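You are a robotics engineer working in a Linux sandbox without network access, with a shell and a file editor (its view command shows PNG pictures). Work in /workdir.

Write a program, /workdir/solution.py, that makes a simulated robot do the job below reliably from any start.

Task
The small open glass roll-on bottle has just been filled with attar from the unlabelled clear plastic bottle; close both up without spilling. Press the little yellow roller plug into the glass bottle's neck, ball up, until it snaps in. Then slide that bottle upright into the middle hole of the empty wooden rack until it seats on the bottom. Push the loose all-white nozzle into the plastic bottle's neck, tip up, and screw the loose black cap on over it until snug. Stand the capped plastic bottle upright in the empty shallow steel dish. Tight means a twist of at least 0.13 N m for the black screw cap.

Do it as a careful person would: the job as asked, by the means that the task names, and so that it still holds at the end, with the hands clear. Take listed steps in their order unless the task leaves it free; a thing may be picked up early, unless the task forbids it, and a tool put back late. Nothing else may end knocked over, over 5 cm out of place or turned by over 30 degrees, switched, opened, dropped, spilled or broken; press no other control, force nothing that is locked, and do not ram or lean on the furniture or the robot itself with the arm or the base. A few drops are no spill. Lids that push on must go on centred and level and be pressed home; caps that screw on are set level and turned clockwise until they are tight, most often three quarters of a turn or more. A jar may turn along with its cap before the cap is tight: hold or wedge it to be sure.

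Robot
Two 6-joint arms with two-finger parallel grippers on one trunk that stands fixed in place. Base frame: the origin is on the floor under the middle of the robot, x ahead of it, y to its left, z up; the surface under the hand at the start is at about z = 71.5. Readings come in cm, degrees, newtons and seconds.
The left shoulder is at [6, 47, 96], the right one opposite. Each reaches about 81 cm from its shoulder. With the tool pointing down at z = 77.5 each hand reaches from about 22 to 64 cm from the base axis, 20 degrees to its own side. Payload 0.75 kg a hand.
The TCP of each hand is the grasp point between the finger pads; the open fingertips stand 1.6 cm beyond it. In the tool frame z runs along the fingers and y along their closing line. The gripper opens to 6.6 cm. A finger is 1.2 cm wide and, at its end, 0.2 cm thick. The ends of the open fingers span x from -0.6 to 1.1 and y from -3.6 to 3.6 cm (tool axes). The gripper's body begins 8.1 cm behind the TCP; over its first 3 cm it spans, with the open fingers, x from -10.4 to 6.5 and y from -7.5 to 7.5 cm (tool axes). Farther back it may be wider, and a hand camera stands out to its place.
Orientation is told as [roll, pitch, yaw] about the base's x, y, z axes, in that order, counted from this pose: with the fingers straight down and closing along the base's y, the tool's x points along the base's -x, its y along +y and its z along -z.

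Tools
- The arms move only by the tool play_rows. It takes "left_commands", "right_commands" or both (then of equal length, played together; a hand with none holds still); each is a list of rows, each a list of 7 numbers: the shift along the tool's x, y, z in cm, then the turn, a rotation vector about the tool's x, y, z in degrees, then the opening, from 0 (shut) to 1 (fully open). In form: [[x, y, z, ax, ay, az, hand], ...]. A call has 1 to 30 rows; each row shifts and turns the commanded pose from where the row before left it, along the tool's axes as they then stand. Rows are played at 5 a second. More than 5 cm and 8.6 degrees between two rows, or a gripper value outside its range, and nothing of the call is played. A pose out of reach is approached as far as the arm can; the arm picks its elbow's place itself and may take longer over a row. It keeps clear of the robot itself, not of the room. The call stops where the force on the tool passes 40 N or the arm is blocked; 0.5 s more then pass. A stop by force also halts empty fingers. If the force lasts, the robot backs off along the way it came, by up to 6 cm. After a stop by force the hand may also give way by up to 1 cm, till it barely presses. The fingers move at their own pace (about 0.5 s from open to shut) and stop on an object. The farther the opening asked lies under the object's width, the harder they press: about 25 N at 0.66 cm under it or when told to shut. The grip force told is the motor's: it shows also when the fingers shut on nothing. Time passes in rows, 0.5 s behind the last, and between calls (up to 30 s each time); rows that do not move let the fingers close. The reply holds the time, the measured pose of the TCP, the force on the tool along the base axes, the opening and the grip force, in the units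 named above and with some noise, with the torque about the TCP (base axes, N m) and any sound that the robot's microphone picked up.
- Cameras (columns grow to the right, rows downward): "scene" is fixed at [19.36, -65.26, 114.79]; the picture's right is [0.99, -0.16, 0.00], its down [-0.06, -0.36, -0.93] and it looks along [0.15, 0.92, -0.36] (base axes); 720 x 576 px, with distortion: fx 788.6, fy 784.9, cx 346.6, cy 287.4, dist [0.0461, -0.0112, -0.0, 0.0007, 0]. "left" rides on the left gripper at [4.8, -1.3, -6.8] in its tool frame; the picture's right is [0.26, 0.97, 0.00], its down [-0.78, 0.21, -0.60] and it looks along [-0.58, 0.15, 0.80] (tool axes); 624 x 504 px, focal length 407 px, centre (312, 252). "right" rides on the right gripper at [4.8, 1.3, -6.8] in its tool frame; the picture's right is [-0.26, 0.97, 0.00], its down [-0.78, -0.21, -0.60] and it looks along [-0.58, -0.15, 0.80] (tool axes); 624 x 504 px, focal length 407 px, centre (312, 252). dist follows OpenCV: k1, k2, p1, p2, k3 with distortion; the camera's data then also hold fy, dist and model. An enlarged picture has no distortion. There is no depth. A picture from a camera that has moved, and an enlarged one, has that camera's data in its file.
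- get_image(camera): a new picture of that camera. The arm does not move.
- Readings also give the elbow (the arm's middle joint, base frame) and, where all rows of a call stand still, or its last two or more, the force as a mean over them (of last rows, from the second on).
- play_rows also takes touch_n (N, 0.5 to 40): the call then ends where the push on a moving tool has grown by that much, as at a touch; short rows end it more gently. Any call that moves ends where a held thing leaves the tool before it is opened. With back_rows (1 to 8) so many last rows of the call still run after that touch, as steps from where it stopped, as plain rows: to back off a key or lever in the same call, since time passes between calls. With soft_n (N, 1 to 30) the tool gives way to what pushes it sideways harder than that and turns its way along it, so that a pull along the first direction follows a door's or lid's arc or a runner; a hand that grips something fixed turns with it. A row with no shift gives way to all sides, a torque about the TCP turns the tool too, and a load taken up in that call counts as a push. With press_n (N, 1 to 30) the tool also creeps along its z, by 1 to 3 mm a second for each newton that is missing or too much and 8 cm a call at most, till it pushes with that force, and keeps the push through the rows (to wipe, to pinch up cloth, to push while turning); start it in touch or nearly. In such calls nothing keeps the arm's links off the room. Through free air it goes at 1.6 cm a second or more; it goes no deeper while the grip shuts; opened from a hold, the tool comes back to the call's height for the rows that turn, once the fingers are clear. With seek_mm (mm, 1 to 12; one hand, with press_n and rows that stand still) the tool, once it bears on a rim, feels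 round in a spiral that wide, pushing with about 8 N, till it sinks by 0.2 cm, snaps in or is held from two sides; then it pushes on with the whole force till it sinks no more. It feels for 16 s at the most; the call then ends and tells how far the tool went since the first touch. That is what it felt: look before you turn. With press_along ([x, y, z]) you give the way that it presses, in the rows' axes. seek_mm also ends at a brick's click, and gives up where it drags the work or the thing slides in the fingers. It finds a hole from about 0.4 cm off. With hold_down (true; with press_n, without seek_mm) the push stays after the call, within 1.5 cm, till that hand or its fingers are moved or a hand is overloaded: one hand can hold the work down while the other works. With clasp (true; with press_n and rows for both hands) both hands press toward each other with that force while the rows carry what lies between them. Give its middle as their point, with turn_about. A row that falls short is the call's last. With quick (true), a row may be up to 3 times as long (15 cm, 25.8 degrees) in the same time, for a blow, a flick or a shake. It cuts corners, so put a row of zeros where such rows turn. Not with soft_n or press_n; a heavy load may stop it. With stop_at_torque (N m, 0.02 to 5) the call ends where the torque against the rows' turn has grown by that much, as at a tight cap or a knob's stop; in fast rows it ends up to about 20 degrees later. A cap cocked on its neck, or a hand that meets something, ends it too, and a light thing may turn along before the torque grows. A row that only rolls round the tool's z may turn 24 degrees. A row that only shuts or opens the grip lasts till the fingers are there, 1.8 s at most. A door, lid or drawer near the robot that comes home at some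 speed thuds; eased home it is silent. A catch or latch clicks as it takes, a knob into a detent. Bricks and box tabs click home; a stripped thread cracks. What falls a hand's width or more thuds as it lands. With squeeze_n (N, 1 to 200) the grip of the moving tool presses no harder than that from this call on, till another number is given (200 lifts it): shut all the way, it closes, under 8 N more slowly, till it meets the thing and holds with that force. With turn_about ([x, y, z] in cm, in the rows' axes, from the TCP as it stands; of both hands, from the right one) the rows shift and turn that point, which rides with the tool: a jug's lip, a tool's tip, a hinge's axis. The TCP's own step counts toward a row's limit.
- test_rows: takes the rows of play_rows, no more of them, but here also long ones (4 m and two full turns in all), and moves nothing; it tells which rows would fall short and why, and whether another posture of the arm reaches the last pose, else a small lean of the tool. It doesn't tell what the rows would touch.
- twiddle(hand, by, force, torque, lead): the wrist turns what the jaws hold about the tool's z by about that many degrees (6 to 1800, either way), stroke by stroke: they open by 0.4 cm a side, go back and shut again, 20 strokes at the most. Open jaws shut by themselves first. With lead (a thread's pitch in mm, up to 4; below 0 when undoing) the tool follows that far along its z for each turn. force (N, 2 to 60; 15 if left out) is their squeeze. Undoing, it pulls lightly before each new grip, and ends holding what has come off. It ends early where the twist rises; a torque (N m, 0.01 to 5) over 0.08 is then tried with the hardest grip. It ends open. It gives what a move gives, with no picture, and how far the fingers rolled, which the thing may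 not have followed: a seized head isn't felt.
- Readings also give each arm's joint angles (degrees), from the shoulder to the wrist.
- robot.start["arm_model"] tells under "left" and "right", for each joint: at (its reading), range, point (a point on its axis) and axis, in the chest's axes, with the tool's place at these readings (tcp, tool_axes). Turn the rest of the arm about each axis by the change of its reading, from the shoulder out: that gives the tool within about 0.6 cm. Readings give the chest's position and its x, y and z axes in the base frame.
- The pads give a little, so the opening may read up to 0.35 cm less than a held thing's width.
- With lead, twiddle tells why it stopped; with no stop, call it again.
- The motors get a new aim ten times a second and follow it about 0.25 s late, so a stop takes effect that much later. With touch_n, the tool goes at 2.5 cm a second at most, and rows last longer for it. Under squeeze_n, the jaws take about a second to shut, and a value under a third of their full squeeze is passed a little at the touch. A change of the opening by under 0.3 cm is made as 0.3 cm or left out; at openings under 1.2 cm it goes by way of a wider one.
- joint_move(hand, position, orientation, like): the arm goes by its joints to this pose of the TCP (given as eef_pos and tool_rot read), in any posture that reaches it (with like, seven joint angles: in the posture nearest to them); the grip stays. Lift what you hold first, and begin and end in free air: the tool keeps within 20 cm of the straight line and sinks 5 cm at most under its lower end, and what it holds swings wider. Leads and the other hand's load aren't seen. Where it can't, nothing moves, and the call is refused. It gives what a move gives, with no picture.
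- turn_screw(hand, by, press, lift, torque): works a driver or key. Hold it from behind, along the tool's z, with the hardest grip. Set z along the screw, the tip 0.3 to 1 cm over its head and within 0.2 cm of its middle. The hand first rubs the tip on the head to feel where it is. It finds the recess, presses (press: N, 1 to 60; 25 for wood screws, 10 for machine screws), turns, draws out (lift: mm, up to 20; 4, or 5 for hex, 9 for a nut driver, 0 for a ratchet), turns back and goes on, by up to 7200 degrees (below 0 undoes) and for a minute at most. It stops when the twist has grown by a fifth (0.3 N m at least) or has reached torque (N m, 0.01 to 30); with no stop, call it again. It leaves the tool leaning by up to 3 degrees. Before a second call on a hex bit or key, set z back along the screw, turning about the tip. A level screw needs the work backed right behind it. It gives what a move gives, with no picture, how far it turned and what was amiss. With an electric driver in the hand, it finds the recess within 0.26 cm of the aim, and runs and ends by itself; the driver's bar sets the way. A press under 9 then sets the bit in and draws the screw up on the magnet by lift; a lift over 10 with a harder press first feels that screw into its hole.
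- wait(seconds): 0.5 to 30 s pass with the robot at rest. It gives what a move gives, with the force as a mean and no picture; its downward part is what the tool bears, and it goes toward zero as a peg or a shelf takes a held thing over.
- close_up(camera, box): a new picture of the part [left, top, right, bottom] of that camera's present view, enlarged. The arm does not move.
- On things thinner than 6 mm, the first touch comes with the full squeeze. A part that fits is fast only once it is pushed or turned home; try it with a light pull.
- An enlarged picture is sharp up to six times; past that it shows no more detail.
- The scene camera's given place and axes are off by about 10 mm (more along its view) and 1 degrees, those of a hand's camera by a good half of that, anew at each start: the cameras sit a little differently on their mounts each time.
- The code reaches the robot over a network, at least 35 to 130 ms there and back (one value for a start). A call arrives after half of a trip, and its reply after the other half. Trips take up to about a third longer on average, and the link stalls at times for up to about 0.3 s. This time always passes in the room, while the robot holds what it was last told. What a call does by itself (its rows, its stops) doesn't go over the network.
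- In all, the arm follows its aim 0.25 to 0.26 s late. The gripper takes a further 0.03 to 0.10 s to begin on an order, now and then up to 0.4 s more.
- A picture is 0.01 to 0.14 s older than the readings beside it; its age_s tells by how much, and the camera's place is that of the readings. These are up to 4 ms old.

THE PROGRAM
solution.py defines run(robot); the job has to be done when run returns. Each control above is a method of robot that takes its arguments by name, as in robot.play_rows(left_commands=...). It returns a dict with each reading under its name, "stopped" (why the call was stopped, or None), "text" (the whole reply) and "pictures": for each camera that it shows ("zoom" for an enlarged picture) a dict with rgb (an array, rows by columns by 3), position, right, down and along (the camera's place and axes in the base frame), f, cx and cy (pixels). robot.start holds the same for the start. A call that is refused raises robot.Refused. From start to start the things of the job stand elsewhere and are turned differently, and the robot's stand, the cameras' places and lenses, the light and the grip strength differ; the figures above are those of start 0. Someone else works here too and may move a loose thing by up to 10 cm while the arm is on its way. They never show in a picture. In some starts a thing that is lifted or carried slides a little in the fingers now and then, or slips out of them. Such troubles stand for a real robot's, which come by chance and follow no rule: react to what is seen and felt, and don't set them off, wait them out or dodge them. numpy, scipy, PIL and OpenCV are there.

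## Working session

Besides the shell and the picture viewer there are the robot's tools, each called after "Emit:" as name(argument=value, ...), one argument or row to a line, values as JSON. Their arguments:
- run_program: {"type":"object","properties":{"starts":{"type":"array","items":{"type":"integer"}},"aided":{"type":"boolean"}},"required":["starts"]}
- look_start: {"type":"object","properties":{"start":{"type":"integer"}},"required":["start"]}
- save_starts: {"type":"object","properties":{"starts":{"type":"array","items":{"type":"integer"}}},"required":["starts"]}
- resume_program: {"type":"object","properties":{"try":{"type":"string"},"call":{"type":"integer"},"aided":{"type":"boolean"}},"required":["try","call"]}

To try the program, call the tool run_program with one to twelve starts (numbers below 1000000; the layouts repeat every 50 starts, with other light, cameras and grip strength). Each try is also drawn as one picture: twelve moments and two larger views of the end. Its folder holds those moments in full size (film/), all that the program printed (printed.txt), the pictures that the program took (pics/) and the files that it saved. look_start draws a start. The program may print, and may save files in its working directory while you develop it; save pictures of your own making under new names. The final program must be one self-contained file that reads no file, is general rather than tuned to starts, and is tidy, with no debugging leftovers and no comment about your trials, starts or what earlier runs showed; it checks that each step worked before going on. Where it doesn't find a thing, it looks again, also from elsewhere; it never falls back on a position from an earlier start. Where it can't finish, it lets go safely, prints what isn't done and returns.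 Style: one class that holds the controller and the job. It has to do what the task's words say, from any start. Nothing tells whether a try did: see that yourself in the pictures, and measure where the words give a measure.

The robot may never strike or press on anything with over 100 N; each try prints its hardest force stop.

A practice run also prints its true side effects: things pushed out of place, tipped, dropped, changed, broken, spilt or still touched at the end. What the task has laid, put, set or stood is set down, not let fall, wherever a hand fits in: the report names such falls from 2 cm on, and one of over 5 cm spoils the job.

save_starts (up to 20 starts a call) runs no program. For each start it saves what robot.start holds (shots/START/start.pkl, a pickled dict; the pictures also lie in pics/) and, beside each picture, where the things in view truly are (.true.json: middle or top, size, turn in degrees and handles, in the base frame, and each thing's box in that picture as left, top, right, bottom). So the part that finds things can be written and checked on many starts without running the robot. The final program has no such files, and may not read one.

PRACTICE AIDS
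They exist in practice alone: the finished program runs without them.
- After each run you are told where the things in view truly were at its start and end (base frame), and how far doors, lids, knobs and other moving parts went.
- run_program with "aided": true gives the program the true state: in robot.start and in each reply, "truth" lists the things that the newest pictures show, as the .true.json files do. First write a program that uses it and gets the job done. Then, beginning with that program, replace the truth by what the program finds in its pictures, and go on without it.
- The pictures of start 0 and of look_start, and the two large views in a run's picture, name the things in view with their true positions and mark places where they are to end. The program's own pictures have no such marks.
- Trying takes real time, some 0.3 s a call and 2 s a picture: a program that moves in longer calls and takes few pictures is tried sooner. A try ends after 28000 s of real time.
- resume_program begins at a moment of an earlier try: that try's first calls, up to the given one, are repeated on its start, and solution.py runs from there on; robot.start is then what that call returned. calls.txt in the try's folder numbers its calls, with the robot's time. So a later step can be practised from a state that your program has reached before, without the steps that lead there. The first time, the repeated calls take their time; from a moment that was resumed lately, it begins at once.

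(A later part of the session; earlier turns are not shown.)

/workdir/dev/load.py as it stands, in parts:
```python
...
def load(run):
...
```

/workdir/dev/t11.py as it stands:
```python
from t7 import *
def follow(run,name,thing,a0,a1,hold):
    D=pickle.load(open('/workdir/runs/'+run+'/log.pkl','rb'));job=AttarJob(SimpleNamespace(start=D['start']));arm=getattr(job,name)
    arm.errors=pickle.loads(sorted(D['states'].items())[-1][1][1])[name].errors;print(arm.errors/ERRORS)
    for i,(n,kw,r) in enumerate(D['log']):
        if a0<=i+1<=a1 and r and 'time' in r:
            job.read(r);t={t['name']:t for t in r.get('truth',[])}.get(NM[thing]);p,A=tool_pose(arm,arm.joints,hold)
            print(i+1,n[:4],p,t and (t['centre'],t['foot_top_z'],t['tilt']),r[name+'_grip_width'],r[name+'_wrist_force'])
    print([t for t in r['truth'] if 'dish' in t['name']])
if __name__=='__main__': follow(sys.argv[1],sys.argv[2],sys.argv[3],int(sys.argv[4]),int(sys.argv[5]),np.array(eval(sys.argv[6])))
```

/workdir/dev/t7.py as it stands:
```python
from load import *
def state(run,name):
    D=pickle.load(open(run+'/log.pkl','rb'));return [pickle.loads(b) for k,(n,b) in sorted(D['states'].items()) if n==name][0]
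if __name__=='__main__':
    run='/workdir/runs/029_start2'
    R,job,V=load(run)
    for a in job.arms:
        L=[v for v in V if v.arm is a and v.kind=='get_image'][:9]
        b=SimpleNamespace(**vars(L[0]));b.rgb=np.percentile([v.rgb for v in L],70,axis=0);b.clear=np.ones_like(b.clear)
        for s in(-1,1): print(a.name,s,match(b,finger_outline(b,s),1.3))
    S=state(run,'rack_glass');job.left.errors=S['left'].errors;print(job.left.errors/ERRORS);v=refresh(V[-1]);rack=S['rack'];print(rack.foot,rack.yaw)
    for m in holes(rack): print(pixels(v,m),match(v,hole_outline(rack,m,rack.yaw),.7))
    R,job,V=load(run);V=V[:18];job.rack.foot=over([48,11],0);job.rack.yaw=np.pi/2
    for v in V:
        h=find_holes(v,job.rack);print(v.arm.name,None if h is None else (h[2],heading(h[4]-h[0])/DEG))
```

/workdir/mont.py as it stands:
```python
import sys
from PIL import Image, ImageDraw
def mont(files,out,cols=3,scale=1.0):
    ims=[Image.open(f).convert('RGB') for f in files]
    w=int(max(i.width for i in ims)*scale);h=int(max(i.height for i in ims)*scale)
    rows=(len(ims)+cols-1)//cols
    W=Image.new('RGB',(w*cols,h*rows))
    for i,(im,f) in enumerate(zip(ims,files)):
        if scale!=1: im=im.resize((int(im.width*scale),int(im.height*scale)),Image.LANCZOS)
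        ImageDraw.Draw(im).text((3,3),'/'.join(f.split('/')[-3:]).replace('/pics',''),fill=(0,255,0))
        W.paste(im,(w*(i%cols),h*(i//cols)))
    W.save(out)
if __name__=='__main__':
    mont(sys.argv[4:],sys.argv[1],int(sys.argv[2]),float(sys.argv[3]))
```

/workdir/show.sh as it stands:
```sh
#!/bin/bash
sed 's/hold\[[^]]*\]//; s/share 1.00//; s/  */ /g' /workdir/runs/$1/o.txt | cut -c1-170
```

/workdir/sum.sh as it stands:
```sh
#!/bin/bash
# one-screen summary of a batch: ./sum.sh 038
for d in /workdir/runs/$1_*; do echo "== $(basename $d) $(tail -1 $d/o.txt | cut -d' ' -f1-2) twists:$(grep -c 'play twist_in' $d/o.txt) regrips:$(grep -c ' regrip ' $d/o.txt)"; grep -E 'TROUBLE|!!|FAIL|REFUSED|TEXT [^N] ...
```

Emit:
run_program(
  starts=[200,201,203,204,208,209,214,217],
  aided=true,
)

```text
start 200: the program ran to its end; ended at 766 s after 603 calls; force stops 0; side effects: none; picture: runs/038_start200/film.png
truly, at the start (base frame, cm): roller plug middle [43.0, 11.0, 72.3], turned -90.0 degrees; roll-on bottle middle [44.4, 16.1, 74.8], turned 35.0 degrees; third rack hole top [53.0, 11.0, 72.3], turned -90.0 degrees; plain plastic bottle middle [30.7, 6.2, 76.1], turned 74.0 degrees; steel drip dish middle [49.5, -6.0, 72.4], turned -90.0 degrees; white nozzle middle [38.0, 15.0, 72.6], turned -90.0 degrees; felt pen middle [56.4, 26.1, 71.9], turned 8.0 degrees; bottle rack middle [53.0, 11.0, 73.0], turned -90.0 degrees; syringe plunger middle [63.4, 25.4, 72.4], slid to -0.0 (shut 0.0, open 5.8); syringe middle [63.5, 27.2, 72.4], turned -96.0 degrees; black screw cap middle [38.0, -11.0, 72.8], turned -90.0 degrees; gold cap middle [55.0, 50.2, 73.0], turned -90.0 degrees; gold cap middle [57.5, 51.0, 73.0], turned -90.0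 degrees; gold cap middle [56.0, 53.1, 73.0], turned -90.0 degrees; gold cap middle [60.0, 50.2, 73.0], turned -90.0 degrees; steel cap dish middle [57.5, 51.0, 72.3], turned -90.0 degrees
truly, at the end (base frame, cm): roller plug middle [53.0, 11.0, 78.9], turned 155.0 degrees; roll-on bottle middle [53.0, 11.0, 75.6], turned 37.0 degrees; third rack hole top [53.0, 11.0, 72.3], turned -90.0 degrees; plain plastic bottle middle [28.1, 2.3, 76.1], turned 67.0 degrees; steel drip dish middle [49.5, -6.0, 72.4], turned -90.0 degrees; tester card middle [36.0, -50.0, 71.5], turned -90.0 degrees; gold cap middle [55.0, 50.2, 73.0], turned -90.0 degrees; gold cap middle [56.0, 53.1, 73.0], turned -90.0 degrees; gold cap middle [57.5, 51.0, 73.0], turned -90.0 degrees; steel cap dish middle [57.5, 51.0, 72.3], turned -90.0 degrees; kitchen scale tare button middle [54.9, -61.0, 73.4], slid to -0.0 (shut 0.0, open 0.2); gold cap middle [59.0, 53.1, 73.0], turned -90.0 degrees; gold cap middle [60.0, 50.2, 73.0], turned -90.0 degrees; small glass beaker middle [59.0, -28.0, 74.4], turned -90.0 degrees; sponge middle [61.0, -39.5, 72.8]; felt pen middle [56.4, 26.1, 71.9], turned 8.0 degrees
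truly, parts that move: syringe plunger slides from 0 (shut) to 58 (open) mm: -0 at the start, -0 to -0 on the way, -0 at the end; kitchen scale tare button slides from 0 (shut) to 2 (open) mm: -0 at the start, -0 to -0 on the way, -0 at the end
Trouble: the cap isn't where it was.
Trouble: the cap is out of reach.
Trouble: the cap is out of reach.
Trouble: the cap is out of reach.
Trouble: the cap is out of reach.
Not done: screwing the cap on, tightening the cap, standing the bottle in the dish.

start 201: the program ran to its end; ended at 450 s after 362 calls; force stops 0; side effects: none; picture: runs/038_start201/film.png
truly, at the start (base frame, cm): roller plug middle [43.0, 6.0, 72.3], turned -90.0 degrees; roll-on bottle middle [30.8, 6.5, 74.8], turned 53.0 degrees; third rack hole top [53.0, 6.0, 72.3], turned -90.0 degrees; plain plastic bottle middle [32.1, -10.5, 76.1], turned 99.0 degrees; steel drip dish middle [49.2, -13.9, 72.4], turned -8.0 degrees; black screw cap middle [38.0, -16.0, 72.8], turned -90.0 degrees; white nozzle middle [38.0, 10.0, 72.6], turned -90.0 degrees; bottle rack middle [53.0, 6.0, 73.0], turned -90.0 degrees; tester card middle [58.0, -19.0, 71.5], turned -95.0 degrees; small glass beaker middle [59.0, -33.0, 74.4], turned -90.0 degrees; felt pen middle [56.4, 21.1, 71.9], turned 8.0 degrees
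truly, at the end (base frame, cm): roller plug middle [53.2, 5.7, 78.9], turned -31.0 degrees; roll-on bottle middle [53.2, 5.7, 75.6], turned 67.0 degrees; third rack hole top [53.0, 5.9, 72.3], turned -90.0 degrees; plain plastic bottle middle [49.4, -14.1, 76.5], turned -120.0 degrees; steel drip dish middle [49.2, -13.9, 72.4], turned -8.0 degrees; tester card middle [36.0, -55.0, 71.5], turned -90.0 degrees; black screw cap middle [49.4, -14.1, 81.2], turned 103.0 degrees; small glass beaker middle [59.0, -33.0, 74.4], turned -90.0 degrees; sponge middle [61.0, -44.5, 72.8]
truly, parts that move: syringe plunger slides from 0 (shut) to 58 (open) mm: -0 at the start, -0 to -0 on the way, -0 at the end

start 203: the program ran to its end; ended at 710 s after 539 calls; force stops 1, the hardest at 47 N; side effects: none; picture: runs/038_start203/film.png
truly, at the start (base frame, cm): roller plug middle [38.0, 6.0, 72.3], turned -90.0 degrees; roll-on bottle middle [29.1, -11.7, 74.8], turned -118.0 degrees; third rack hole top [48.0, 6.0, 72.3], turned -90.0 degrees; plain plastic bottle middle [30.0, 0.8, 76.1], turned -68.0 degrees; steel drip dish middle [44.5, -11.0, 72.4], turned -90.0 degrees; white nozzle middle [33.0, 10.0, 72.6], turned -90.0 degrees; black screw cap middle [33.0, -16.0, 72.8], turned -90.0 degrees; bottle rack middle [48.0, 6.0, 73.0], turned -90.0 degrees; small glass beaker middle [54.0, -33.0, 74.4], turned -90.0 degrees; tester card middle [53.0, -19.0, 71.5], turned -95.0 degrees; felt pen middle [51.4, 21.1, 71.9], turned 8.0 degrees; syringe plunger middle [58.4, 20.3, 72.4], slid to -0.0 (shut 0.0, open 5.8); syringe middle [58.6, 22.2, 72.4], turned -96.0 degrees; small steel funnel middle [64.0, -28.5, 73.5], turned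 -90.0 degrees; sponge middle [56.0, -44.5, 72.8]
truly, at the end (base frame, cm): roller plug middle [40.7, 8.8, 72.1], turned -73.0 degrees; roll-on bottle middle [28.3, 13.2, 74.8], turned -135.0 degrees; third rack hole top [48.0, 6.0, 72.3], turned -90.0 degrees; plain plastic bottle middle [30.0, 0.8, 76.1], turned -68.0 degrees; steel drip dish middle [44.5, -11.0, 72.4], turned -90.0 degrees; tester card middle [31.0, -55.0, 71.5], turned -90.0 degrees; small glass beaker middle [54.0, -33.0, 74.4], turned -90.0 degrees; black screw cap middle [33.0, -16.0, 72.8], turned -90.0 degrees; sponge middle [56.0, -44.5, 72.8]; kitchen scale tare button middle [49.9, -66.0, 73.4], slid to -0.0 (shut 0.0, open 0.2); felt pen middle [51.4, 21.1, 71.9], turned 8.0 degrees; white nozzle middle [33.0, 10.0, 72.6], turned -90.0 degrees; tester card middle [53.0, -19.0, 71.5], turned -95.0 degrees; kitchen scale middle [58.5, -60.5, 72.4], turned -90.0 degrees; syringe middle [58.6, 22.2, 72.4], turned -96.0 degrees; small steel funnel middle [64.0, -28.5, 73.5], turned -90.0 degrees
truly, parts that move: syringe plunger slides from 0 (shut) to 58 (open) mm: -0 at the start, -0 to -0 on the way, -0 at the end; kitchen scale tare button slides from 0 (shut) to 2 (open) mm: -0 at the start, -0 to -0 on the way, -0 at the end; atomiser button slides from 0 (shut) to 6 (open) mm: -0 at the start, -0 to -0 on the way, -0 at the end
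Trouble: the plug wasn't gripped properly.
Trouble: the plug wasn't gripped properly.
Trouble: the plug wasn't gripped properly.
Trouble: the plug wasn't gripped properly.
Trouble: the plug wasn't gripped properly.
Not done: pressing the roller plug in, racking the glass bottle, pressing the nozzle in, screwing the cap on, tightening the cap, standing the bottle in the dish.

start 204: the program ran to its end; ended at 523 s after 408 calls; force stops 0; side effects: none; picture: runs/038_start204/film.png
truly, at the start (base frame, cm): roller plug middle [38.0, 6.0, 72.3], turned -90.0 degrees; roll-on bottle middle [29.4, -10.9, 74.8], turned 150.0 degrees; third rack hole top [48.0, 6.0, 72.3], turned -90.0 degrees; plain plastic bottle middle [35.5, -10.7, 76.1], turned 174.0 degrees; steel drip dish middle [44.5, -11.0, 72.4], turned -90.0 degrees; black screw cap middle [33.0, -16.0, 72.8], turned -90.0 degrees; white nozzle middle [33.0, 10.0, 72.6], turned -90.0 degrees; tester card middle [53.0, -19.0, 71.5], turned -95.0 degrees; small glass beaker middle [54.0, -33.0, 74.4], turned -90.0 degrees; bottle rack middle [48.0, 6.0, 73.0], turned -90.0 degrees; small steel funnel middle [64.0, -28.5, 73.5], turned -90.0 degrees; felt pen middle [51.4, 21.1, 71.9], turned 8.0 degrees
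truly, at the end (base frame, cm): roller plug middle [48.0, 6.0, 78.9], turned -93.0 degrees; roll-on bottle middle [48.0, 6.0, 75.6], turned -144.0 degrees; third rack hole top [48.0, 6.0, 72.3], turned -90.0 degrees; plain plastic bottle middle [44.7, -11.0, 76.5], turned 42.0 degrees; steel drip dish middle [44.5, -11.0, 72.4], turned -90.0 degrees; tester card middle [31.0, -55.0, 71.5], turned -90.0 degrees; small glass beaker middle [54.0, -33.0, 74.4], turned -90.0 degrees; sponge middle [56.0, -44.5, 72.8]; black screw cap middle [44.7, -11.0, 81.2], turned -174.0 degrees; felt pen middle [51.4, 21.1, 71.9], turned 8.0 degrees; tester card middle [53.0, -19.0, 71.5], turned -95.0 degrees; syringe middle [58.6, 22.2, 72.4], turned -96.0 degrees; kitchen scale middle [58.5, -60.5, 72.4], turned -90.0 degrees
truly, parts that move: syringe plunger slides from 0 (shut) to 58 (open) mm: -0 at the start, -0 to -0 on the way, -0 at the end

start 208: the program ran to its end; ended at 660 s after 503 calls; force stops 0; side effects: vial was dropped, not set down; picture: runs/038_start208/film.png
truly, at the start (base frame, cm): roller plug middle [48.0, 11.0, 72.3], turned -90.0 degrees; roll-on bottle middle [35.5, 8.8, 74.8], turned -27.0 degrees; third rack hole top [58.0, 11.0, 72.3], turned -90.0 degrees; plain plastic bottle middle [31.8, -7.1, 76.1], turned -168.0 degrees; steel drip dish middle [54.5, -6.0, 72.4], turned -90.0 degrees; white nozzle middle [43.0, 15.0, 72.6], turned -90.0 degrees; black screw cap middle [43.0, -11.0, 72.8], turned -90.0 degrees; bottle rack middle [58.0, 11.0, 73.0], turned -90.0 degrees; felt pen middle [61.4, 26.1, 71.9], turned 8.0 degrees
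truly, at the end (base frame, cm): roller plug middle [64.4, 12.5, 72.4], turned -16.0 degrees; roll-on bottle middle [63.4, 9.4, 72.4], turned -16.0 degrees; third rack hole top [57.9, 11.0, 72.3], turned -90.0 degrees; plain plastic bottle middle [31.8, -7.1, 76.1], turned -168.0 degrees; steel drip dish middle [54.5, -6.0, 72.4], turned -90.0 degrees; tester card middle [41.0, -50.0, 71.5], turned -90.0 degrees; white nozzle middle [43.0, 15.0, 72.6], turned -90.0 degrees; black screw cap middle [43.0, -11.0, 72.8], turned -90.0 degrees; kitchen scale tare button middle [59.9, -61.0, 73.4], slid to -0.0 (shut 0.0, open 0.2); small glass beaker middle [64.0, -28.0, 74.4], turned -90.0 degrees; sponge middle [66.0, -39.5, 72.8]; felt pen middle [61.4, 26.1, 71.9], turned 8.0 degrees
truly, parts that move: syringe plunger slides from 0 (shut) to 58 (open) mm: -0 at the start, -0 to -0 on the way, -0 at the end; kitchen scale tare button slides from 0 (shut) to 2 (open) mm: -0 at the start, -0 to -0 on the way, -0 at the end
Trouble: the rack isn't where it was.
Trouble: the left hand was stopped on its way.
Trouble: the glass bottle isn't to be seen.
Trouble: the glass bottle isn't to be seen.
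Trouble: the glass bottle isn't to be seen.
Not done: racking the glass bottle, pressing the nozzle in, screwing the cap on, tightening the cap, standing the bottle in the dish.

start 209: the program ran to its end; ended at 739 s after 617 calls; force stops 0; side effects: none; picture: runs/038_start209/film.png
truly, at the start (base frame, cm): roller plug middle [43.0, 6.0, 72.3], turned -90.0 degrees; roll-on bottle middle [30.9, -7.5, 74.8], turned 120.0 degrees; third rack hole top [53.0, 6.0, 72.3], turned -90.0 degrees; plain plastic bottle middle [35.1, -1.5, 76.1], turned -76.0 degrees; steel drip dish middle [48.9, -13.4, 72.4], turned 172.0 degrees; white nozzle middle [38.0, 10.0, 72.6], turned -90.0 degrees; black screw cap middle [38.0, -16.0, 72.8], turned -90.0 degrees; bottle rack middle [53.0, 6.0, 73.0], turned -90.0 degrees
truly, at the end (base frame, cm): roller plug middle [27.3, -1.5, 78.1], turned 6.0 degrees; roll-on bottle middle [27.3, -1.5, 74.8], turned 95.0 degrees; plain plastic bottle middle [35.1, -1.5, 76.1], turned -76.0 degrees; steel drip dish middle [48.9, -13.4, 72.4], turned 172.0 degrees; tester card middle [36.0, -55.0, 71.5], turned -90.0 degrees; black screw cap middle [38.0, -16.0, 72.8], turned -90.0 degrees; steel cap dish middle [57.5, 46.0, 72.3], turned -90.0 degrees; small glass beaker middle [59.0, -33.0, 74.4], turned -90.0 degrees; sponge middle [61.0, -44.5, 72.8]; white nozzle middle [38.0, 10.0, 72.6], turned -90.0 degrees; kitchen scale tare button middle [54.9, -66.0, 73.4], slid to -0.0 (shut 0.0, open 0.2)
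truly, parts that move: syringe plunger slides from 0 (shut) to 58 (open) mm: -0 at the start, -0 to -0 on the way, -0 at the end; kitchen scale tare button slides from 0 (shut) to 2 (open) mm: -0 at the start, -0 to -0 on the way, -0 at the end
Trouble: the left hand doesn't get into position.
Trouble: the left hand doesn't get into position.
Trouble: the left hand doesn't get into position.
Trouble: the left hand doesn't get into position.
Trouble: the left hand doesn't get into position.
Not done: racking the glass bottle, pressing the nozzle in, screwing the cap on, tightening the cap, standing the bottle in the dish.

start 214: the program ran to its end; ended at 540 s after 423 calls; force stops 0; side effects: none; picture: runs/038_start214/film.png
truly, at the start (base frame, cm): roller plug middle [43.0, 16.0, 72.3], turned -90.0 degrees; roll-on bottle middle [44.2, 9.2, 74.8], turned -35.0 degrees; third rack hole top [53.0, 16.0, 72.3], turned -90.0 degrees; plain plastic bottle middle [27.7, -3.0, 76.1], turned 100.0 degrees; steel drip dish middle [49.5, -1.0, 72.4], turned -90.0 degrees; black screw cap middle [38.0, -6.0, 72.8], turned -90.0 degrees; white nozzle middle [38.0, 20.0, 72.6], turned -90.0 degrees; bottle rack middle [53.0, 16.0, 73.0], turned -90.0 degrees; felt pen middle [56.4, 31.1, 71.9], turned 8.0 degrees; tester card middle [58.0, -9.0, 71.5], turned -95.0 degrees; syringe plunger middle [63.4, 30.3, 72.4], slid to -0.0 (shut 0.0, open 5.8); small glass beaker middle [59.0, -23.0, 74.4], turned -90.0 degrees; syringe middle [63.6, 32.2, 72.4], turned -96.0 degrees
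truly, at the end (base frame, cm): roller plug middle [52.9, 16.0, 78.9], turned -83.0 degrees; roll-on bottle middle [52.9, 16.0, 75.6], turned -24.0 degrees; third rack hole top [53.0, 16.0, 72.3], turned -90.0 degrees; plain plastic bottle middle [27.9, -42.7, 76.1], turned -79.0 degrees; steel drip dish middle [49.5, -1.0, 72.4], turned -90.0 degrees; black screw cap middle [27.9, -42.7, 80.8], turned 153.0 degrees; tester card middle [36.0, -45.0, 71.5], turned -90.0 degrees; kitchen scale tare button middle [54.9, -56.0, 73.4], slid to -0.0 (shut 0.0, open 0.2); sponge middle [61.0, -34.5, 72.8]; small glass beaker middle [59.0, -23.0, 74.4], turned -90.0 degrees; kitchen scale middle [63.5, -50.5, 72.4], turned -90.0 degrees; bottle rack middle [53.0, 16.0, 73.0], turned -90.0 degrees
truly, parts that move: syringe plunger slides from 0 (shut) to 58 (open) mm: -0 at the start, -0 to -0 on the way, -0 at the end; kitchen scale tare button slides from 0 (shut) to 2 (open) mm: -0 at the start, -0 to -0 on the way, -0 at the end
Trouble: the dish isn't where it was.
Trouble: the right hand doesn't get into position.
Trouble: the right hand was stopped on its way.
Trouble: the right hand was stopped on its way.
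Trouble: the right hand was stopped on its way.
Not done: standing the bottle in the dish.
The hands may not be clear: the right hand was stopped on its way.

start 217: the program ran to its end; ended at 690 s after 554 calls; force stops 0; side effects: none; picture: runs/038_start217/film.png
truly, at the start (base frame, cm): roller plug middle [43.0, 16.0, 72.3], turned -90.0 degrees; roll-on bottle middle [29.3, 0.2, 74.8], turned -18.0 degrees; third rack hole top [53.0, 16.0, 72.3], turned -90.0 degrees; plain plastic bottle middle [40.3, 8.7, 76.1], turned -171.0 degrees; steel drip dish middle [49.5, -1.0, 72.4], turned -90.0 degrees; black screw cap middle [38.0, -6.0, 72.8], turned -90.0 degrees; white nozzle middle [38.0, 20.0, 72.6], turned -90.0 degrees; bottle rack middle [53.0, 16.0, 73.0], turned -90.0 degrees; tester card middle [58.0, -9.0, 71.5], turned -95.0 degrees; small glass beaker middle [59.0, -23.0, 74.4], turned -90.0 degrees; felt pen middle [56.4, 31.1, 71.9], turned 8.0 degrees; syringe plunger middle [63.4, 30.3, 72.4], slid to -0.0 (shut 0.0, open 5.8); syringe middle [63.6, 32.2, 72.4], turned -96.0 degrees
truly, at the end (base frame, cm): roller plug middle [53.1, 15.9, 78.9], turned -48.0 degrees; roll-on bottle middle [53.1, 15.9, 75.6], turned 14.0 degrees; third rack hole top [53.0, 16.0, 72.3], turned -90.0 degrees; plain plastic bottle middle [33.0, -0.5, 76.1], turned 171.0 degrees; steel drip dish middle [49.5, -1.0, 72.4], turned -90.0 degrees; tester card middle [36.0, -45.0, 71.5], turned -90.0 degrees; kitchen scale tare button middle [54.9, -56.0, 73.4], slid to -0.0 (shut 0.0, open 0.2); sponge middle [61.0, -34.5, 72.8]; small glass beaker middle [59.0, -23.0, 74.4], turned -90.0 degrees; bottle rack middle [53.0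, 16.0, 73.0], turned -90.0 degrees; kitchen scale middle [63.5, -50.5, 72.4], turned -90.0 degrees; black screw cap middle [38.0, -6.0, 72.8], turned -90.0 degrees; white nozzle middle [32.9, -0.2, 81.4], turned -103.0 degrees
truly, parts that move: syringe plunger slides from 0 (shut) to 58 (open) mm: -0 at the start, -0 to -0 on the way, -0 at the end; kitchen scale tare button slides from 0 (shut) to 2 (open) mm: -0 at the start, -0 to -0 on the way, -0 at the end
Trouble: the nozzle wasn't gripped properly.
Trouble: the nozzle isn't to be seen.
Trouble: the nozzle isn't to be seen.
Trouble: the nozzle isn't to be seen.
Trouble: the nozzle isn't to be seen.
Not done: pressing the nozzle in, screwing the cap on, tightening the cap, standing the bottle in the dish.
```

```bash
cd /workdir && ./sum.sh 038 7
```

```text
== 038_start200 #603 t766 twists:6 regrips:2
#230 t267 !!SLID nozzle -0.26 [28.89 1.96 80.52] nozz[28.4, 2.1, 81.6]/11 w0.48 F[1.2, -2.1, 5.3] Mz-0.03
#235 t274 !!SLID nozzle -0.21 [28.92 1.98 80.33] nozz[28.2, 2.4, 80.8]/0 w2.48 F[0.3, -0.9, -1.1] Mz0.01
#306 t365 TROUBLE screw_cap the cap isn't where it was measure:800 < measure:1231 < regrip:1019 < screw_cap:1095
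#379 t461 TROUBLE screw_cap the cap is out of reach bring:951 < screw_cap:1088
#453 t561 TROUBLE screw_cap the cap is out of reach bring:951 < screw_cap:1088
#527 t660 TROUBLE screw_cap the cap is out of reach bring:951 < screw_cap:1088
#601 t759 TROUBLE screw_cap the cap is out of reach bring:951 < screw_cap:1088
== 038_start201 #362 t450 twists:7 regrips:1
#133 t165 !!SLID glass -0.19 [54.7 5.2 82.58] glas[54.7, 4.7, 85.3]/0 w1.69 F[-22.1, 19.7, -2.2] Mz-0.04
#224 t258 !!SLID nozzle -0.30 [29.05 -1.86 79.92] nozz[28.8, -1.9, 80.7]/0 w2.49 F[2.5, -5.0, 0.1] Mz-0.06
== 038_start203 #539 t710 twists:0 regrips:0
#126 t160 !!MOVED plug [38. 6. 72.3] plug[37.7, 5.7, 72.1]/80 [ 26.83 -42.38 96.56] [37.99 5.35 73.38]
#130 t165 TROUBLE plug_glass the plug wasn't gripped properly take:905 < pick:894 < press_in:990 < plug_glass:1055
#234 t302 TROUBLE plug_glass the plug wasn't gripped properly take:905 < pick:894 < press_in:990 < plug_glass:1055
#327 t428 TEXT stopped in row 1 (left hand): the force on the tool passed its limit at 47 N (the readings are from after the stop); the commanded pose
#327 t428 !!MOVED plug [37.8 5.7 72.1] plug[38.1, 3.8, 72.1]/80 [ 28.02 -42.03 96.14] [37.38 5.55 72.6 ]
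#331 t432 TROUBLE plug_glass the plug wasn't gripped properly take:905 < pick:894 < press_in:990 < plug_glass:1055
#431 t563 !!MOVED plug [38.1 3.8 72.1] plug[40.8, 8.6, 72.1]/80 [ 28.13 -42. 96.21] [37.45 3.42 72.66]
== 038_start204 #408 t523 twists:4 regrips:1
#366 t476 !!SLID plastic -0.59 [31.22 -0.9 72.08] plas[31.2, -1.3, 76.1]/0 w4.41 F[5.5, 10.4, -0.8] Mz-0.03
== 038_start208 #503 t660 twists:2 regrips:0
#149 t177 TROUBLE rack_glass the rack isn't where it was place_rack:811 < rack_glass:1065
#261 t338 !!SLID glass -0.99 [ 66.33 -3.46 102.63] glas[65.2, -0.9, 104.3]/57 w1.73 F[-15.0, 12.3, 3.6] Mz0.07
#262 t339 TROUBLE rack_glass the left hand was stopped on its way move:638 < travel:694 < haul:934 < rack_glass:1064
#263 t340 !!SLID glass -25.62 [70.39 3.19 97.79] glas[63.4, 9.4, 72.4]/90 w6.60 F[13.6, -17.5, -8.0] Mz-0.07
#264 t343 !!SLID glass -3.80 [ 70.74 10.22 101.59] glas[63.4, 9.4, 72.4]/90 w6.60 F[11.0, -8.3, -7.2] Mz0.04
#265 t348 !!SLID glass 9.06 [32.83 18.26 92.53] glas[63.4, 9.4, 72.4]/90 w6.60 F[6.7, -9.3, -9.7] Mz-0.00
#266 t351 !!SLID glass 0.76 [26. 41.91 91.77] glas[63.4, 9.4, 72.4]/90 w6.60 F[3.2, -1.0, -8.9] Mz-0.00
== 038_start209 #617 t739 twists:2 regrips:0
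#186 t220 TROUBLE rack_glass the left hand doesn't get into position approach:881 < pick:891 < rack_glass:1063
#293 t348 TROUBLE rack_glass the left hand doesn't get into position approach:881 < pick:891 < rack_glass:1063
#400 t476 TROUBLE rack_glass the left hand doesn't get into position approach:881 < pick:891 < rack_glass:1063
#507 t604 TROUBLE rack_glass the left hand doesn't get into position approach:881 < pick:891 < rack_glass:1063
#614 t732 TROUBLE rack_glass the left hand doesn't get into position approach:881 < pick:891 < rack_glass:1063
== 038_start214 #423 t540 twists:4 regrips:1
#315 t393 TROUBLE dish_plastic the dish isn't where it was measure:800 < measure:1231 < dish_plastic:1130
#321 t409 !!SLID plastic 0.38 [12.01 1.81 86.7 ] plas[11.5, 1.8, 91.5]/1 w2.40 F[2.7, -19.8, -4.7] Mz0.02
#327 t417 !!SLID plastic -0.22 [ 23.48 -13.33 87.52] plas[23.0, -13.4, 92.1]/1 w2.40 F[4.5, 13.8, 0.3] Mz0.02
#385 t498 !!SLID plastic -0.33 [ 28.54 -42.37 71.98] plas[27.8, -42.7, 76.1]/0 w4.40 F[6.6, 3.1, -7.6] Mz0.11
#415 t528 TROUBLE dish_plastic the right hand doesn't get into position approach:881 < pick:891 < dish_plastic:1128
#418 t534 TROUBLE survey the right hand was stopped on its way move:638 < travel:690 < overlook:728 < survey:751
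#420 t536 TROUBLE survey the right hand was stopped on its way move:638 < travel:690 < overlook:728 < survey:751
== 038_start217 #554 t690 twists:8 regrips:1
#239 t276 !!SLID nozzle -0.30 [32.95 -0.03 80.44] nozz[32.8, -0.1, 81.5]/30 w0.43 F[-4.2, 8.9, 1.4] Mz0.00
#255 t294 TROUBLE fit_nozzle the nozzle wasn't gripped properly take:905 < regrip:1021 < press_in:1004 < fit_nozzle:1083
#330 t391 TROUBLE survey the nozzle isn't to be seen survey:759
#404 t488 TROUBLE survey the nozzle isn't to be seen survey:759
#478 t586 TROUBLE survey the nozzle isn't to be seen survey:759
#552 t683 TROUBLE survey the nozzle isn't to be seen survey:759
```

```bash
cd /workdir && ./show.sh 038_start200 | sed -n '/^#22[0-9]/,/TROUBLE/p' | cut -c1-150; echo; ./show.sh 038_start203 | sed -n '/plug_glass/,/TROUBLE/p' | head -24 | cut -c1-150
```

```text
#220 t256 measure plastic bottle [28.84 2. 71.5 ] moved [ 0. -0.02 0. ] fit 0.86 plas[28.4, 2.0, 76.1]/0
#223 t259 measure plastic bottle [28.85 1.98 71.5 ] moved [ 0.01 -0.02 0. ] fit 0.79 plas[28.4, 2.0, 76.1]/0
#229 t264 /settle True [28.87 1.98 80.86] nozz[28.4, 2.0, 81.9]/0 w0.48 F[9.0, -17.8, -3.2] Mz-0.03
#230 t267 !!SLID nozzle -0.26 [28.89 1.96 80.52] nozz[28.4, 2.1, 81.6]/11 w0.48 F[1.2, -2.1, 5.3] Mz-0.03
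#230 t267 play twist_in [28.89 1.96 80.52] nozz[28.4, 2.1, 81.6]/11 w0.48 F[1.2, -2.1, 5.3] Mz-0.03
#231 t270 play twist_in [28.84 2. 80.28] nozz[28.3, 2.2, 81.4]/19 w0.49 F[-0.2, 2.3, 4.4] Mz-0.01
#232 t271 play press_in [28.88 1.96 80.28] nozz[28.3, 2.2, 81.4]/19 w0.49 F[-4.5, 7.5, 9.5] Mz0.01
#233 t272 play press_in [28.87 1.97 80.27] nozz[28.3, 2.2, 81.4]/19 w0.49 F[-1.9, 2.2, 17.2] Mz0.00
#233 t272 regrip left 0.00 8.17
#234 t273 play let_go [28.94 2. 80.32] nozz[28.4, 2.2, 81.4]/19 w0.48 F[2.1, -2.5, -1.2] Mz0.00
#235 t274 !!SLID nozzle -0.21 [28.92 1.98 80.33] nozz[28.2, 2.4, 80.8]/0 w2.48 F[0.3, -0.9, -1.1] Mz0.01
#236 t275 play roll [28.96 1.9 81.9 ] w2.48 F[-0.4, -1.0, -2.2] Mz0.00
#238 t276 measure nozzle [28.75 2.38 79.67] moved [-0.17 0.4 0. ] fit 0.48 nozz[28.2, 2.4, 80.8]/0
#241 t279 /settle True [28.64 2.66 81.13] w2.48 F[-0.8, 1.2, 3.0] Mz0.01
#243 t281 /take [28.76 2.38 79.67] nozz[28.3, 2.4, 80.8]/0 w0.53 F[0.0, 0.1, 2.5] Mz-0.02
#244 t282 play press_in [28.87 2.13 79.71] nozz[28.3, 2.2, 80.8]/1 w0.53 F[-3.7, 6.0, 11.7] Mz-0.03
#245 t283 TEXT None heard: snap
#245 t283 play press_in [28.81 2.2 79.57] nozz[28.3, 2.3, 80.7]/1 w0.53 F[4.1, -9.4, 20.5] Mz-0.03
#246 t284 play let_go [28.81 2.21 79.59] nozz[28.3, 2.3, 80.7]/1 w0.53 F[1.7, -3.3, -0.4] Mz-0.02
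#248 t287 /release [28.66 2.67 83.04] w2.53 F[-1.4, 2.9, -8.0] Mz0.04
#248 t287 screw_cap
#248 t287 pick right cap yaw48/lean0 [-0.01 0. 1.68]
#256 t297 measure cap [ 38.52 -11.12 71.5 ] moved [-0.01 -0. 0. ] fit 0.66 cap[38.0, -11.0, 72.8]/0
#259 t300 measure cap [ 38.51 -11.11 71.5 ] moved [-0.01 0.01 0. ] fit 0.69 cap[38.0, -11.0, 72.8]/0
#260 t302 /settle True [ 38.26 -11.4 73.37] w4.40 F[-1.9, -1.7, 4.4] Mz0.08
#275 t314 /settle False [ 38.35 -11.27 72.65] w4.40 F[-2.1, -1.0, 5.4] Mz0.06
#277 t315 measure cap [ 38.5 -11.09 71.5 ] moved [-0.01 0.02 0. ] fit 0.68 cap[38.0, -11.0, 72.8]/0
#279 t318 /take [ 38.58 -11.17 71.5 ] cap[38.1, -11.0, 72.8]/0 w2.45 F[-9.1, -10.0, 4.3] Mz-0.00
#279 t318 enter right plastic bottle yaw-160/lean0 0.60
#279 t318 haul right [26.78 1.23 71.5 ] yaw-160/lean0 12.72
#283 t327 measure3d cap [27.11 1.31 84.94] moved [ 0.34 0.04 -0.75] fit 0.29 share 0.88 cap[26.3, 1.3, 85.6]/1
#285 t328 measure plastic bottle [28.72 2.23 71.5 ] moved [-0.13 0.25 0. ] fit 0.60 plas[28.2, 2.4, 76.1]/0
#288 t330 measure plastic bottle [28.73 2.23 71.5 ] moved [0. 0. 0.] fit 0.61 plas[28.2, 2.4, 76.1]/0
#294 t337 /settle True [28.73 2.21 81.11] cap[28.3, 2.2, 82.6]/1 w2.45 F[-0.7, -1.1, 0.9] Mz-0.07
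#295 t340 play twist_in [28.75 2.18 80.54] cap[28.3, 2.2, 82.0]/0 w2.45 F[-6.8, -13.2, 1.9] Mz-0.04
#296 t343 play twist_in [28.72 2.07 80.09] cap[28.3, 2.1, 81.5]/1 w2.45 F[-5.7, -11.0, 1.0] Mz-0.02
#297 t345 play roll [28.65 1.99 79.78] cap[28.2, 2.1, 81.2]/1 w2.45 F[-0.3, -0.1, 8.0] Mz0.08
#298 t348 play roll [28.63 2.06 79.69] cap[28.2, 2.2, 81.1]/1 w2.45 F[1.0, 1.0, 11.9] Mz0.11
#299 t350 play roll [28.62 2.23 79.66] cap[28.2, 2.3, 81.1]/1 w2.45 F[-5.0, -7.7, 10.8] Mz0.07
#300 t353 play roll [28.62 2.3 79.59] cap[28.2, 2.4, 81.0]/1 w2.45 F[-6.7, -11.6, 9.7] Mz0.02
#300 t353 regrip right 4.89 8.10
#301 t354 play let_go [28.62 2.31 79.6 ] cap[28.2, 2.4, 81.0]/0 w2.45 F[1.8, 4.1, -0.3] Mz0.02
#304 t364 play roll [29. 2.26 80.74] w4.45 F[-1.3, -1.0, -0.8] Mz-0.05
#306 t365 measure cap [28.6 2.13 79.6 ] moved [-0.08 -0.15 0. ] fit 0.27 cap[28.1, 2.3, 81.0]/0
#306 t365 TROUBLE screw_cap the cap isn't where it was measure:800 < measure:1231 < regrip:1019 < screw_cap:1095

#78 t100 plug_glass
#78 t100 pick left glass bottle yaw-54/lean30
#83 t113 measure glass bottle [ 28.52 -11.78 71.5 ] moved [-0.06 -0.01 0. ] fit 0.69 glas[29.1, -11.7, 74.8]/0
#86 t116 measure glass bottle [ 28.54 -11.77 71.5 ] moved [0.02 0.01 0. ] fit 0.47 glas[29.1, -11.7, 74.8]/0
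#87 t117 /settle True [ 28.54 -11.76 76.33] w3.71 F[1.7, -4.2, 4.5] Mz0.02
#97 t125 /settle True [ 28.49 -11.79 75.52] w3.71 F[2.8, -10.6, -5.2] Mz-0.09
#99 t127 /take [ 28.53 -11.79 71.5 ] glas[29.1, -11.6, 74.8]/0 w1.71 F[0.1, -3.4, -0.1] Mz-0.05
#99 t127 haul left [28. 13. 71.5] yaw-72/lean30 1.20
#104 t138 measure3d glass bottle [28.22 13.04 72.69] moved [-0.12 -0. 0.07] fit 0.69 glas[28.5, 13.3, 76.0]/1
#104 t138 set_down left [28. 13. 71.5] yaw-72/lean30
#106 t140 play set_down [28. 13.09 71.5 ] glas[28.4, 13.2, 74.8]/2 w1.71 F[-3.1, 5.0, 7.4] Mz-0.18
#107 t141 play let_go [28.01 13.05 71.51] glas[28.4, 13.2, 74.8]/2 w1.71 F[1.9, -2.2, -3.1] Mz0.13
#109 t144 /release [28.12 13.13 79.9 ] w3.71 F[-2.9, -0.2, -7.7] Mz0.06
#109 t144 pick left plug yaw-52/lean0
#115 t150 measure plug [37.67 5.76 71.5 ] moved [-0. -0.01 0. ] fit 0.69 plug[38.0, 6.0, 72.3]/0
#118 t153 measure plug [37.7 5.74 71.5 ] moved [ 0.03 -0.02 0. ] fit 0.84 plug[38.0, 6.0, 72.3]/0
#120 t155 /settle True [37.72 5.83 73.26] w2.90 F[-1.3, 1.0, 4.6] Mz0.03
#123 t158 /settle True [37.7 5.76 72.53] w2.90 F[9.2, -13.1, -7.7] Mz-0.02
#125 t159 measure plug [37.69 5.75 71.5 ] moved [-0.01 0. 0. ] fit 0.86 plug[38.0, 6.0, 72.3]/0
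#126 t160 !!MOVED plug [38. 6. 72.3] plug[37.7, 5.7, 72.1]/80 [ 26.83 -42.38 96.56] [37.99 5.35 73.38]
#128 t162 play let_go [37.69 5.73 71.52] plug[37.7, 5.7, 72.1]/80 w0.00 F[-3.6, 4.3, -1.8] Mz0.05
#130 t165 /release [37.91 5.45 75.32] w2.90 F[5.1, -6.5, -7.1] Mz0.03
#130 t165 TROUBLE plug_glass the plug wasn't gripped properly take:905 < pick:894 < press_in:990 < plug_glass:1055
#209 t269 plug_glass
```

```bash
cd /workdir && python3 mont.py m1.png 3 0.8 runs/038_start200/v306.jpg runs/038_start200/v238.jpg runs/038_start203/v125.jpg runs/038_start203/v2[23]?.jpg; cd dev; python3 t11.py 038_start203 left plug 119 128 '[0.31,0,1.68]'; sed -n 121,129p ../runs/038_start203/calls.txt | cut -c1-250; python3 - <<'E'
import pickle
D=pickle.load(open('/workdir/runs/038_start203/log.pkl','rb'))
for i in range(120,127): n,kw,r=D['log'][i];print(i+1,n,kw, r.get('left_eef_pos'), r.get('left_tool_rot'))
E
```

```text
[ 0.33 -0.24  0.08  0.01 -0.5  -2.77  0.    0.16  0.56  0.25 -0.6   0.01 -0.14  0.54 -0.08  0.25 -0.23 -0.08  1.36 -0.54 -1.81 -0.78 -0.2  -0.18 -0.23 -1.76  0.21]
119 play [37.52  5.78 73.54] ([38.0, 6.0, 72.3], [71.5, 73.1], 0) 2.9 [0.5, -1.2, 4.6]
120 play [37.71  5.83 73.32] ([38.0, 6.0, 72.3], [71.5, 73.1], 0) 2.9 [-1.3, 1.0, 4.6]
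121 play [37.77  5.57 72.79] ([38.0, 6.0, 72.3], [71.5, 73.1], 0) 2.9 [-6.0, 6.8, 5.7]
122 play [37.65  5.96 72.52] ([38.0, 6.0, 72.3], [71.5, 73.1], 0) 2.9 [-11.9, 15.8, 4.1]
123 play [37.68  5.75 72.59] ([38.0, 6.0, 72.3], [71.5, 73.1], 0) 2.9 [9.2, -13.1, -7.7]
124 wait [37.79  5.54 72.75] ([38.0, 6.0, 72.3], [71.5, 73.1], 0) 2.9 [11.4, -15.9, -7.0]
126 play [37.98  5.35 73.44] ([37.7, 5.7, 72.1], [71.1, 73.1], 80) 0.0 [10.1, -13.9, -3.5]
127 wait [37.97  5.35 73.44] ([37.7, 5.7, 72.1], [71.1, 73.1], 80) 0.0 [4.8, -7.6, -4.0]
128 play [37.98  5.34 73.46] ([37.7, 5.7, 72.1], [71.1, 73.1], 80) 0.0 [-3.6, 4.3, -1.8]
[{'name': 'steel drip dish', 'centre': [44.5, -11.0, 72.4], 'size': [10.0, 10.0, 1.7], 'yaw': -90.0, 'tilt': 0, 'foot_top_z': [71.5, 73.2]}, {'name': 'steel cap dish', 'centre': [52.5, 46.0, 72.3], 'size': [10.0, 10.0, 1.6], 'yaw': -90.0, 'tilt': 0, 'foot_top_z': [71.5, 73.1]}]
121 156.3 s play_rows
122 157.2 s play_rows
123 157.9 s play_rows
124 159.0 s wait
125 159.1 s close_up
126 160.2 s play_rows
127 161.2 s wait
128 162.2 s play_rows
129 163.2 s play_rows
121 play_rows {'left_commands': [[-0.2724975437097597, -0.1358752633633783, 0.11315341840229737, 0.4175101825574459, -0.38076278282378734, 0.04193171142878973, 0.43333333333333335], [-0.025531952275005917, -0.03557482174565628, 0.2706802713390401, 0.09324782705033033, -0.005220671112859589, 0.004795699467903144, 0.43333333333333335]]} [38.43, 5.72, 74.42] [-0.4, 0.4, -46.2]
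122 play_rows {'left_commands': [[0.30297850182710784, 0.17211465371742607, 0.21058710915938988, -0.47551091342162904, 0.7080092830278062, -0.2278515875905864, 0.43333333333333335]]} [38.32, 6.08, 74.15] [0.1, 1.3, -46.2]
123 play_rows {'left_commands': [[-0.9655662819622995, -0.2743786677539675, -2.1133002266271066, 0.7832037638902364, -2.823279319165762, 0.251623917543473, 0.43333333333333335]]} [38.35, 5.89, 74.22] [-0.2, 0.9, -46.1]
124 wait {'seconds': 0.5} [38.45, 5.69, 74.38] [-0.3, 0.3, -46.1]
125 close_up {'camera': 'left', 'box': [245, 135, 393, 254]} None None
126 play_rows {'left_commands': [[0.0, 0.0, 0.0, 0.0, 0.0, 0.0, 0.0]], 'squeeze_n': 200} [38.63, 5.52, 75.07] [-0.4, -0.5, -46.1]
127 wait {'seconds': 0.5} [38.62, 5.52, 75.07] [-0.4, -0.5, -46.1]
```

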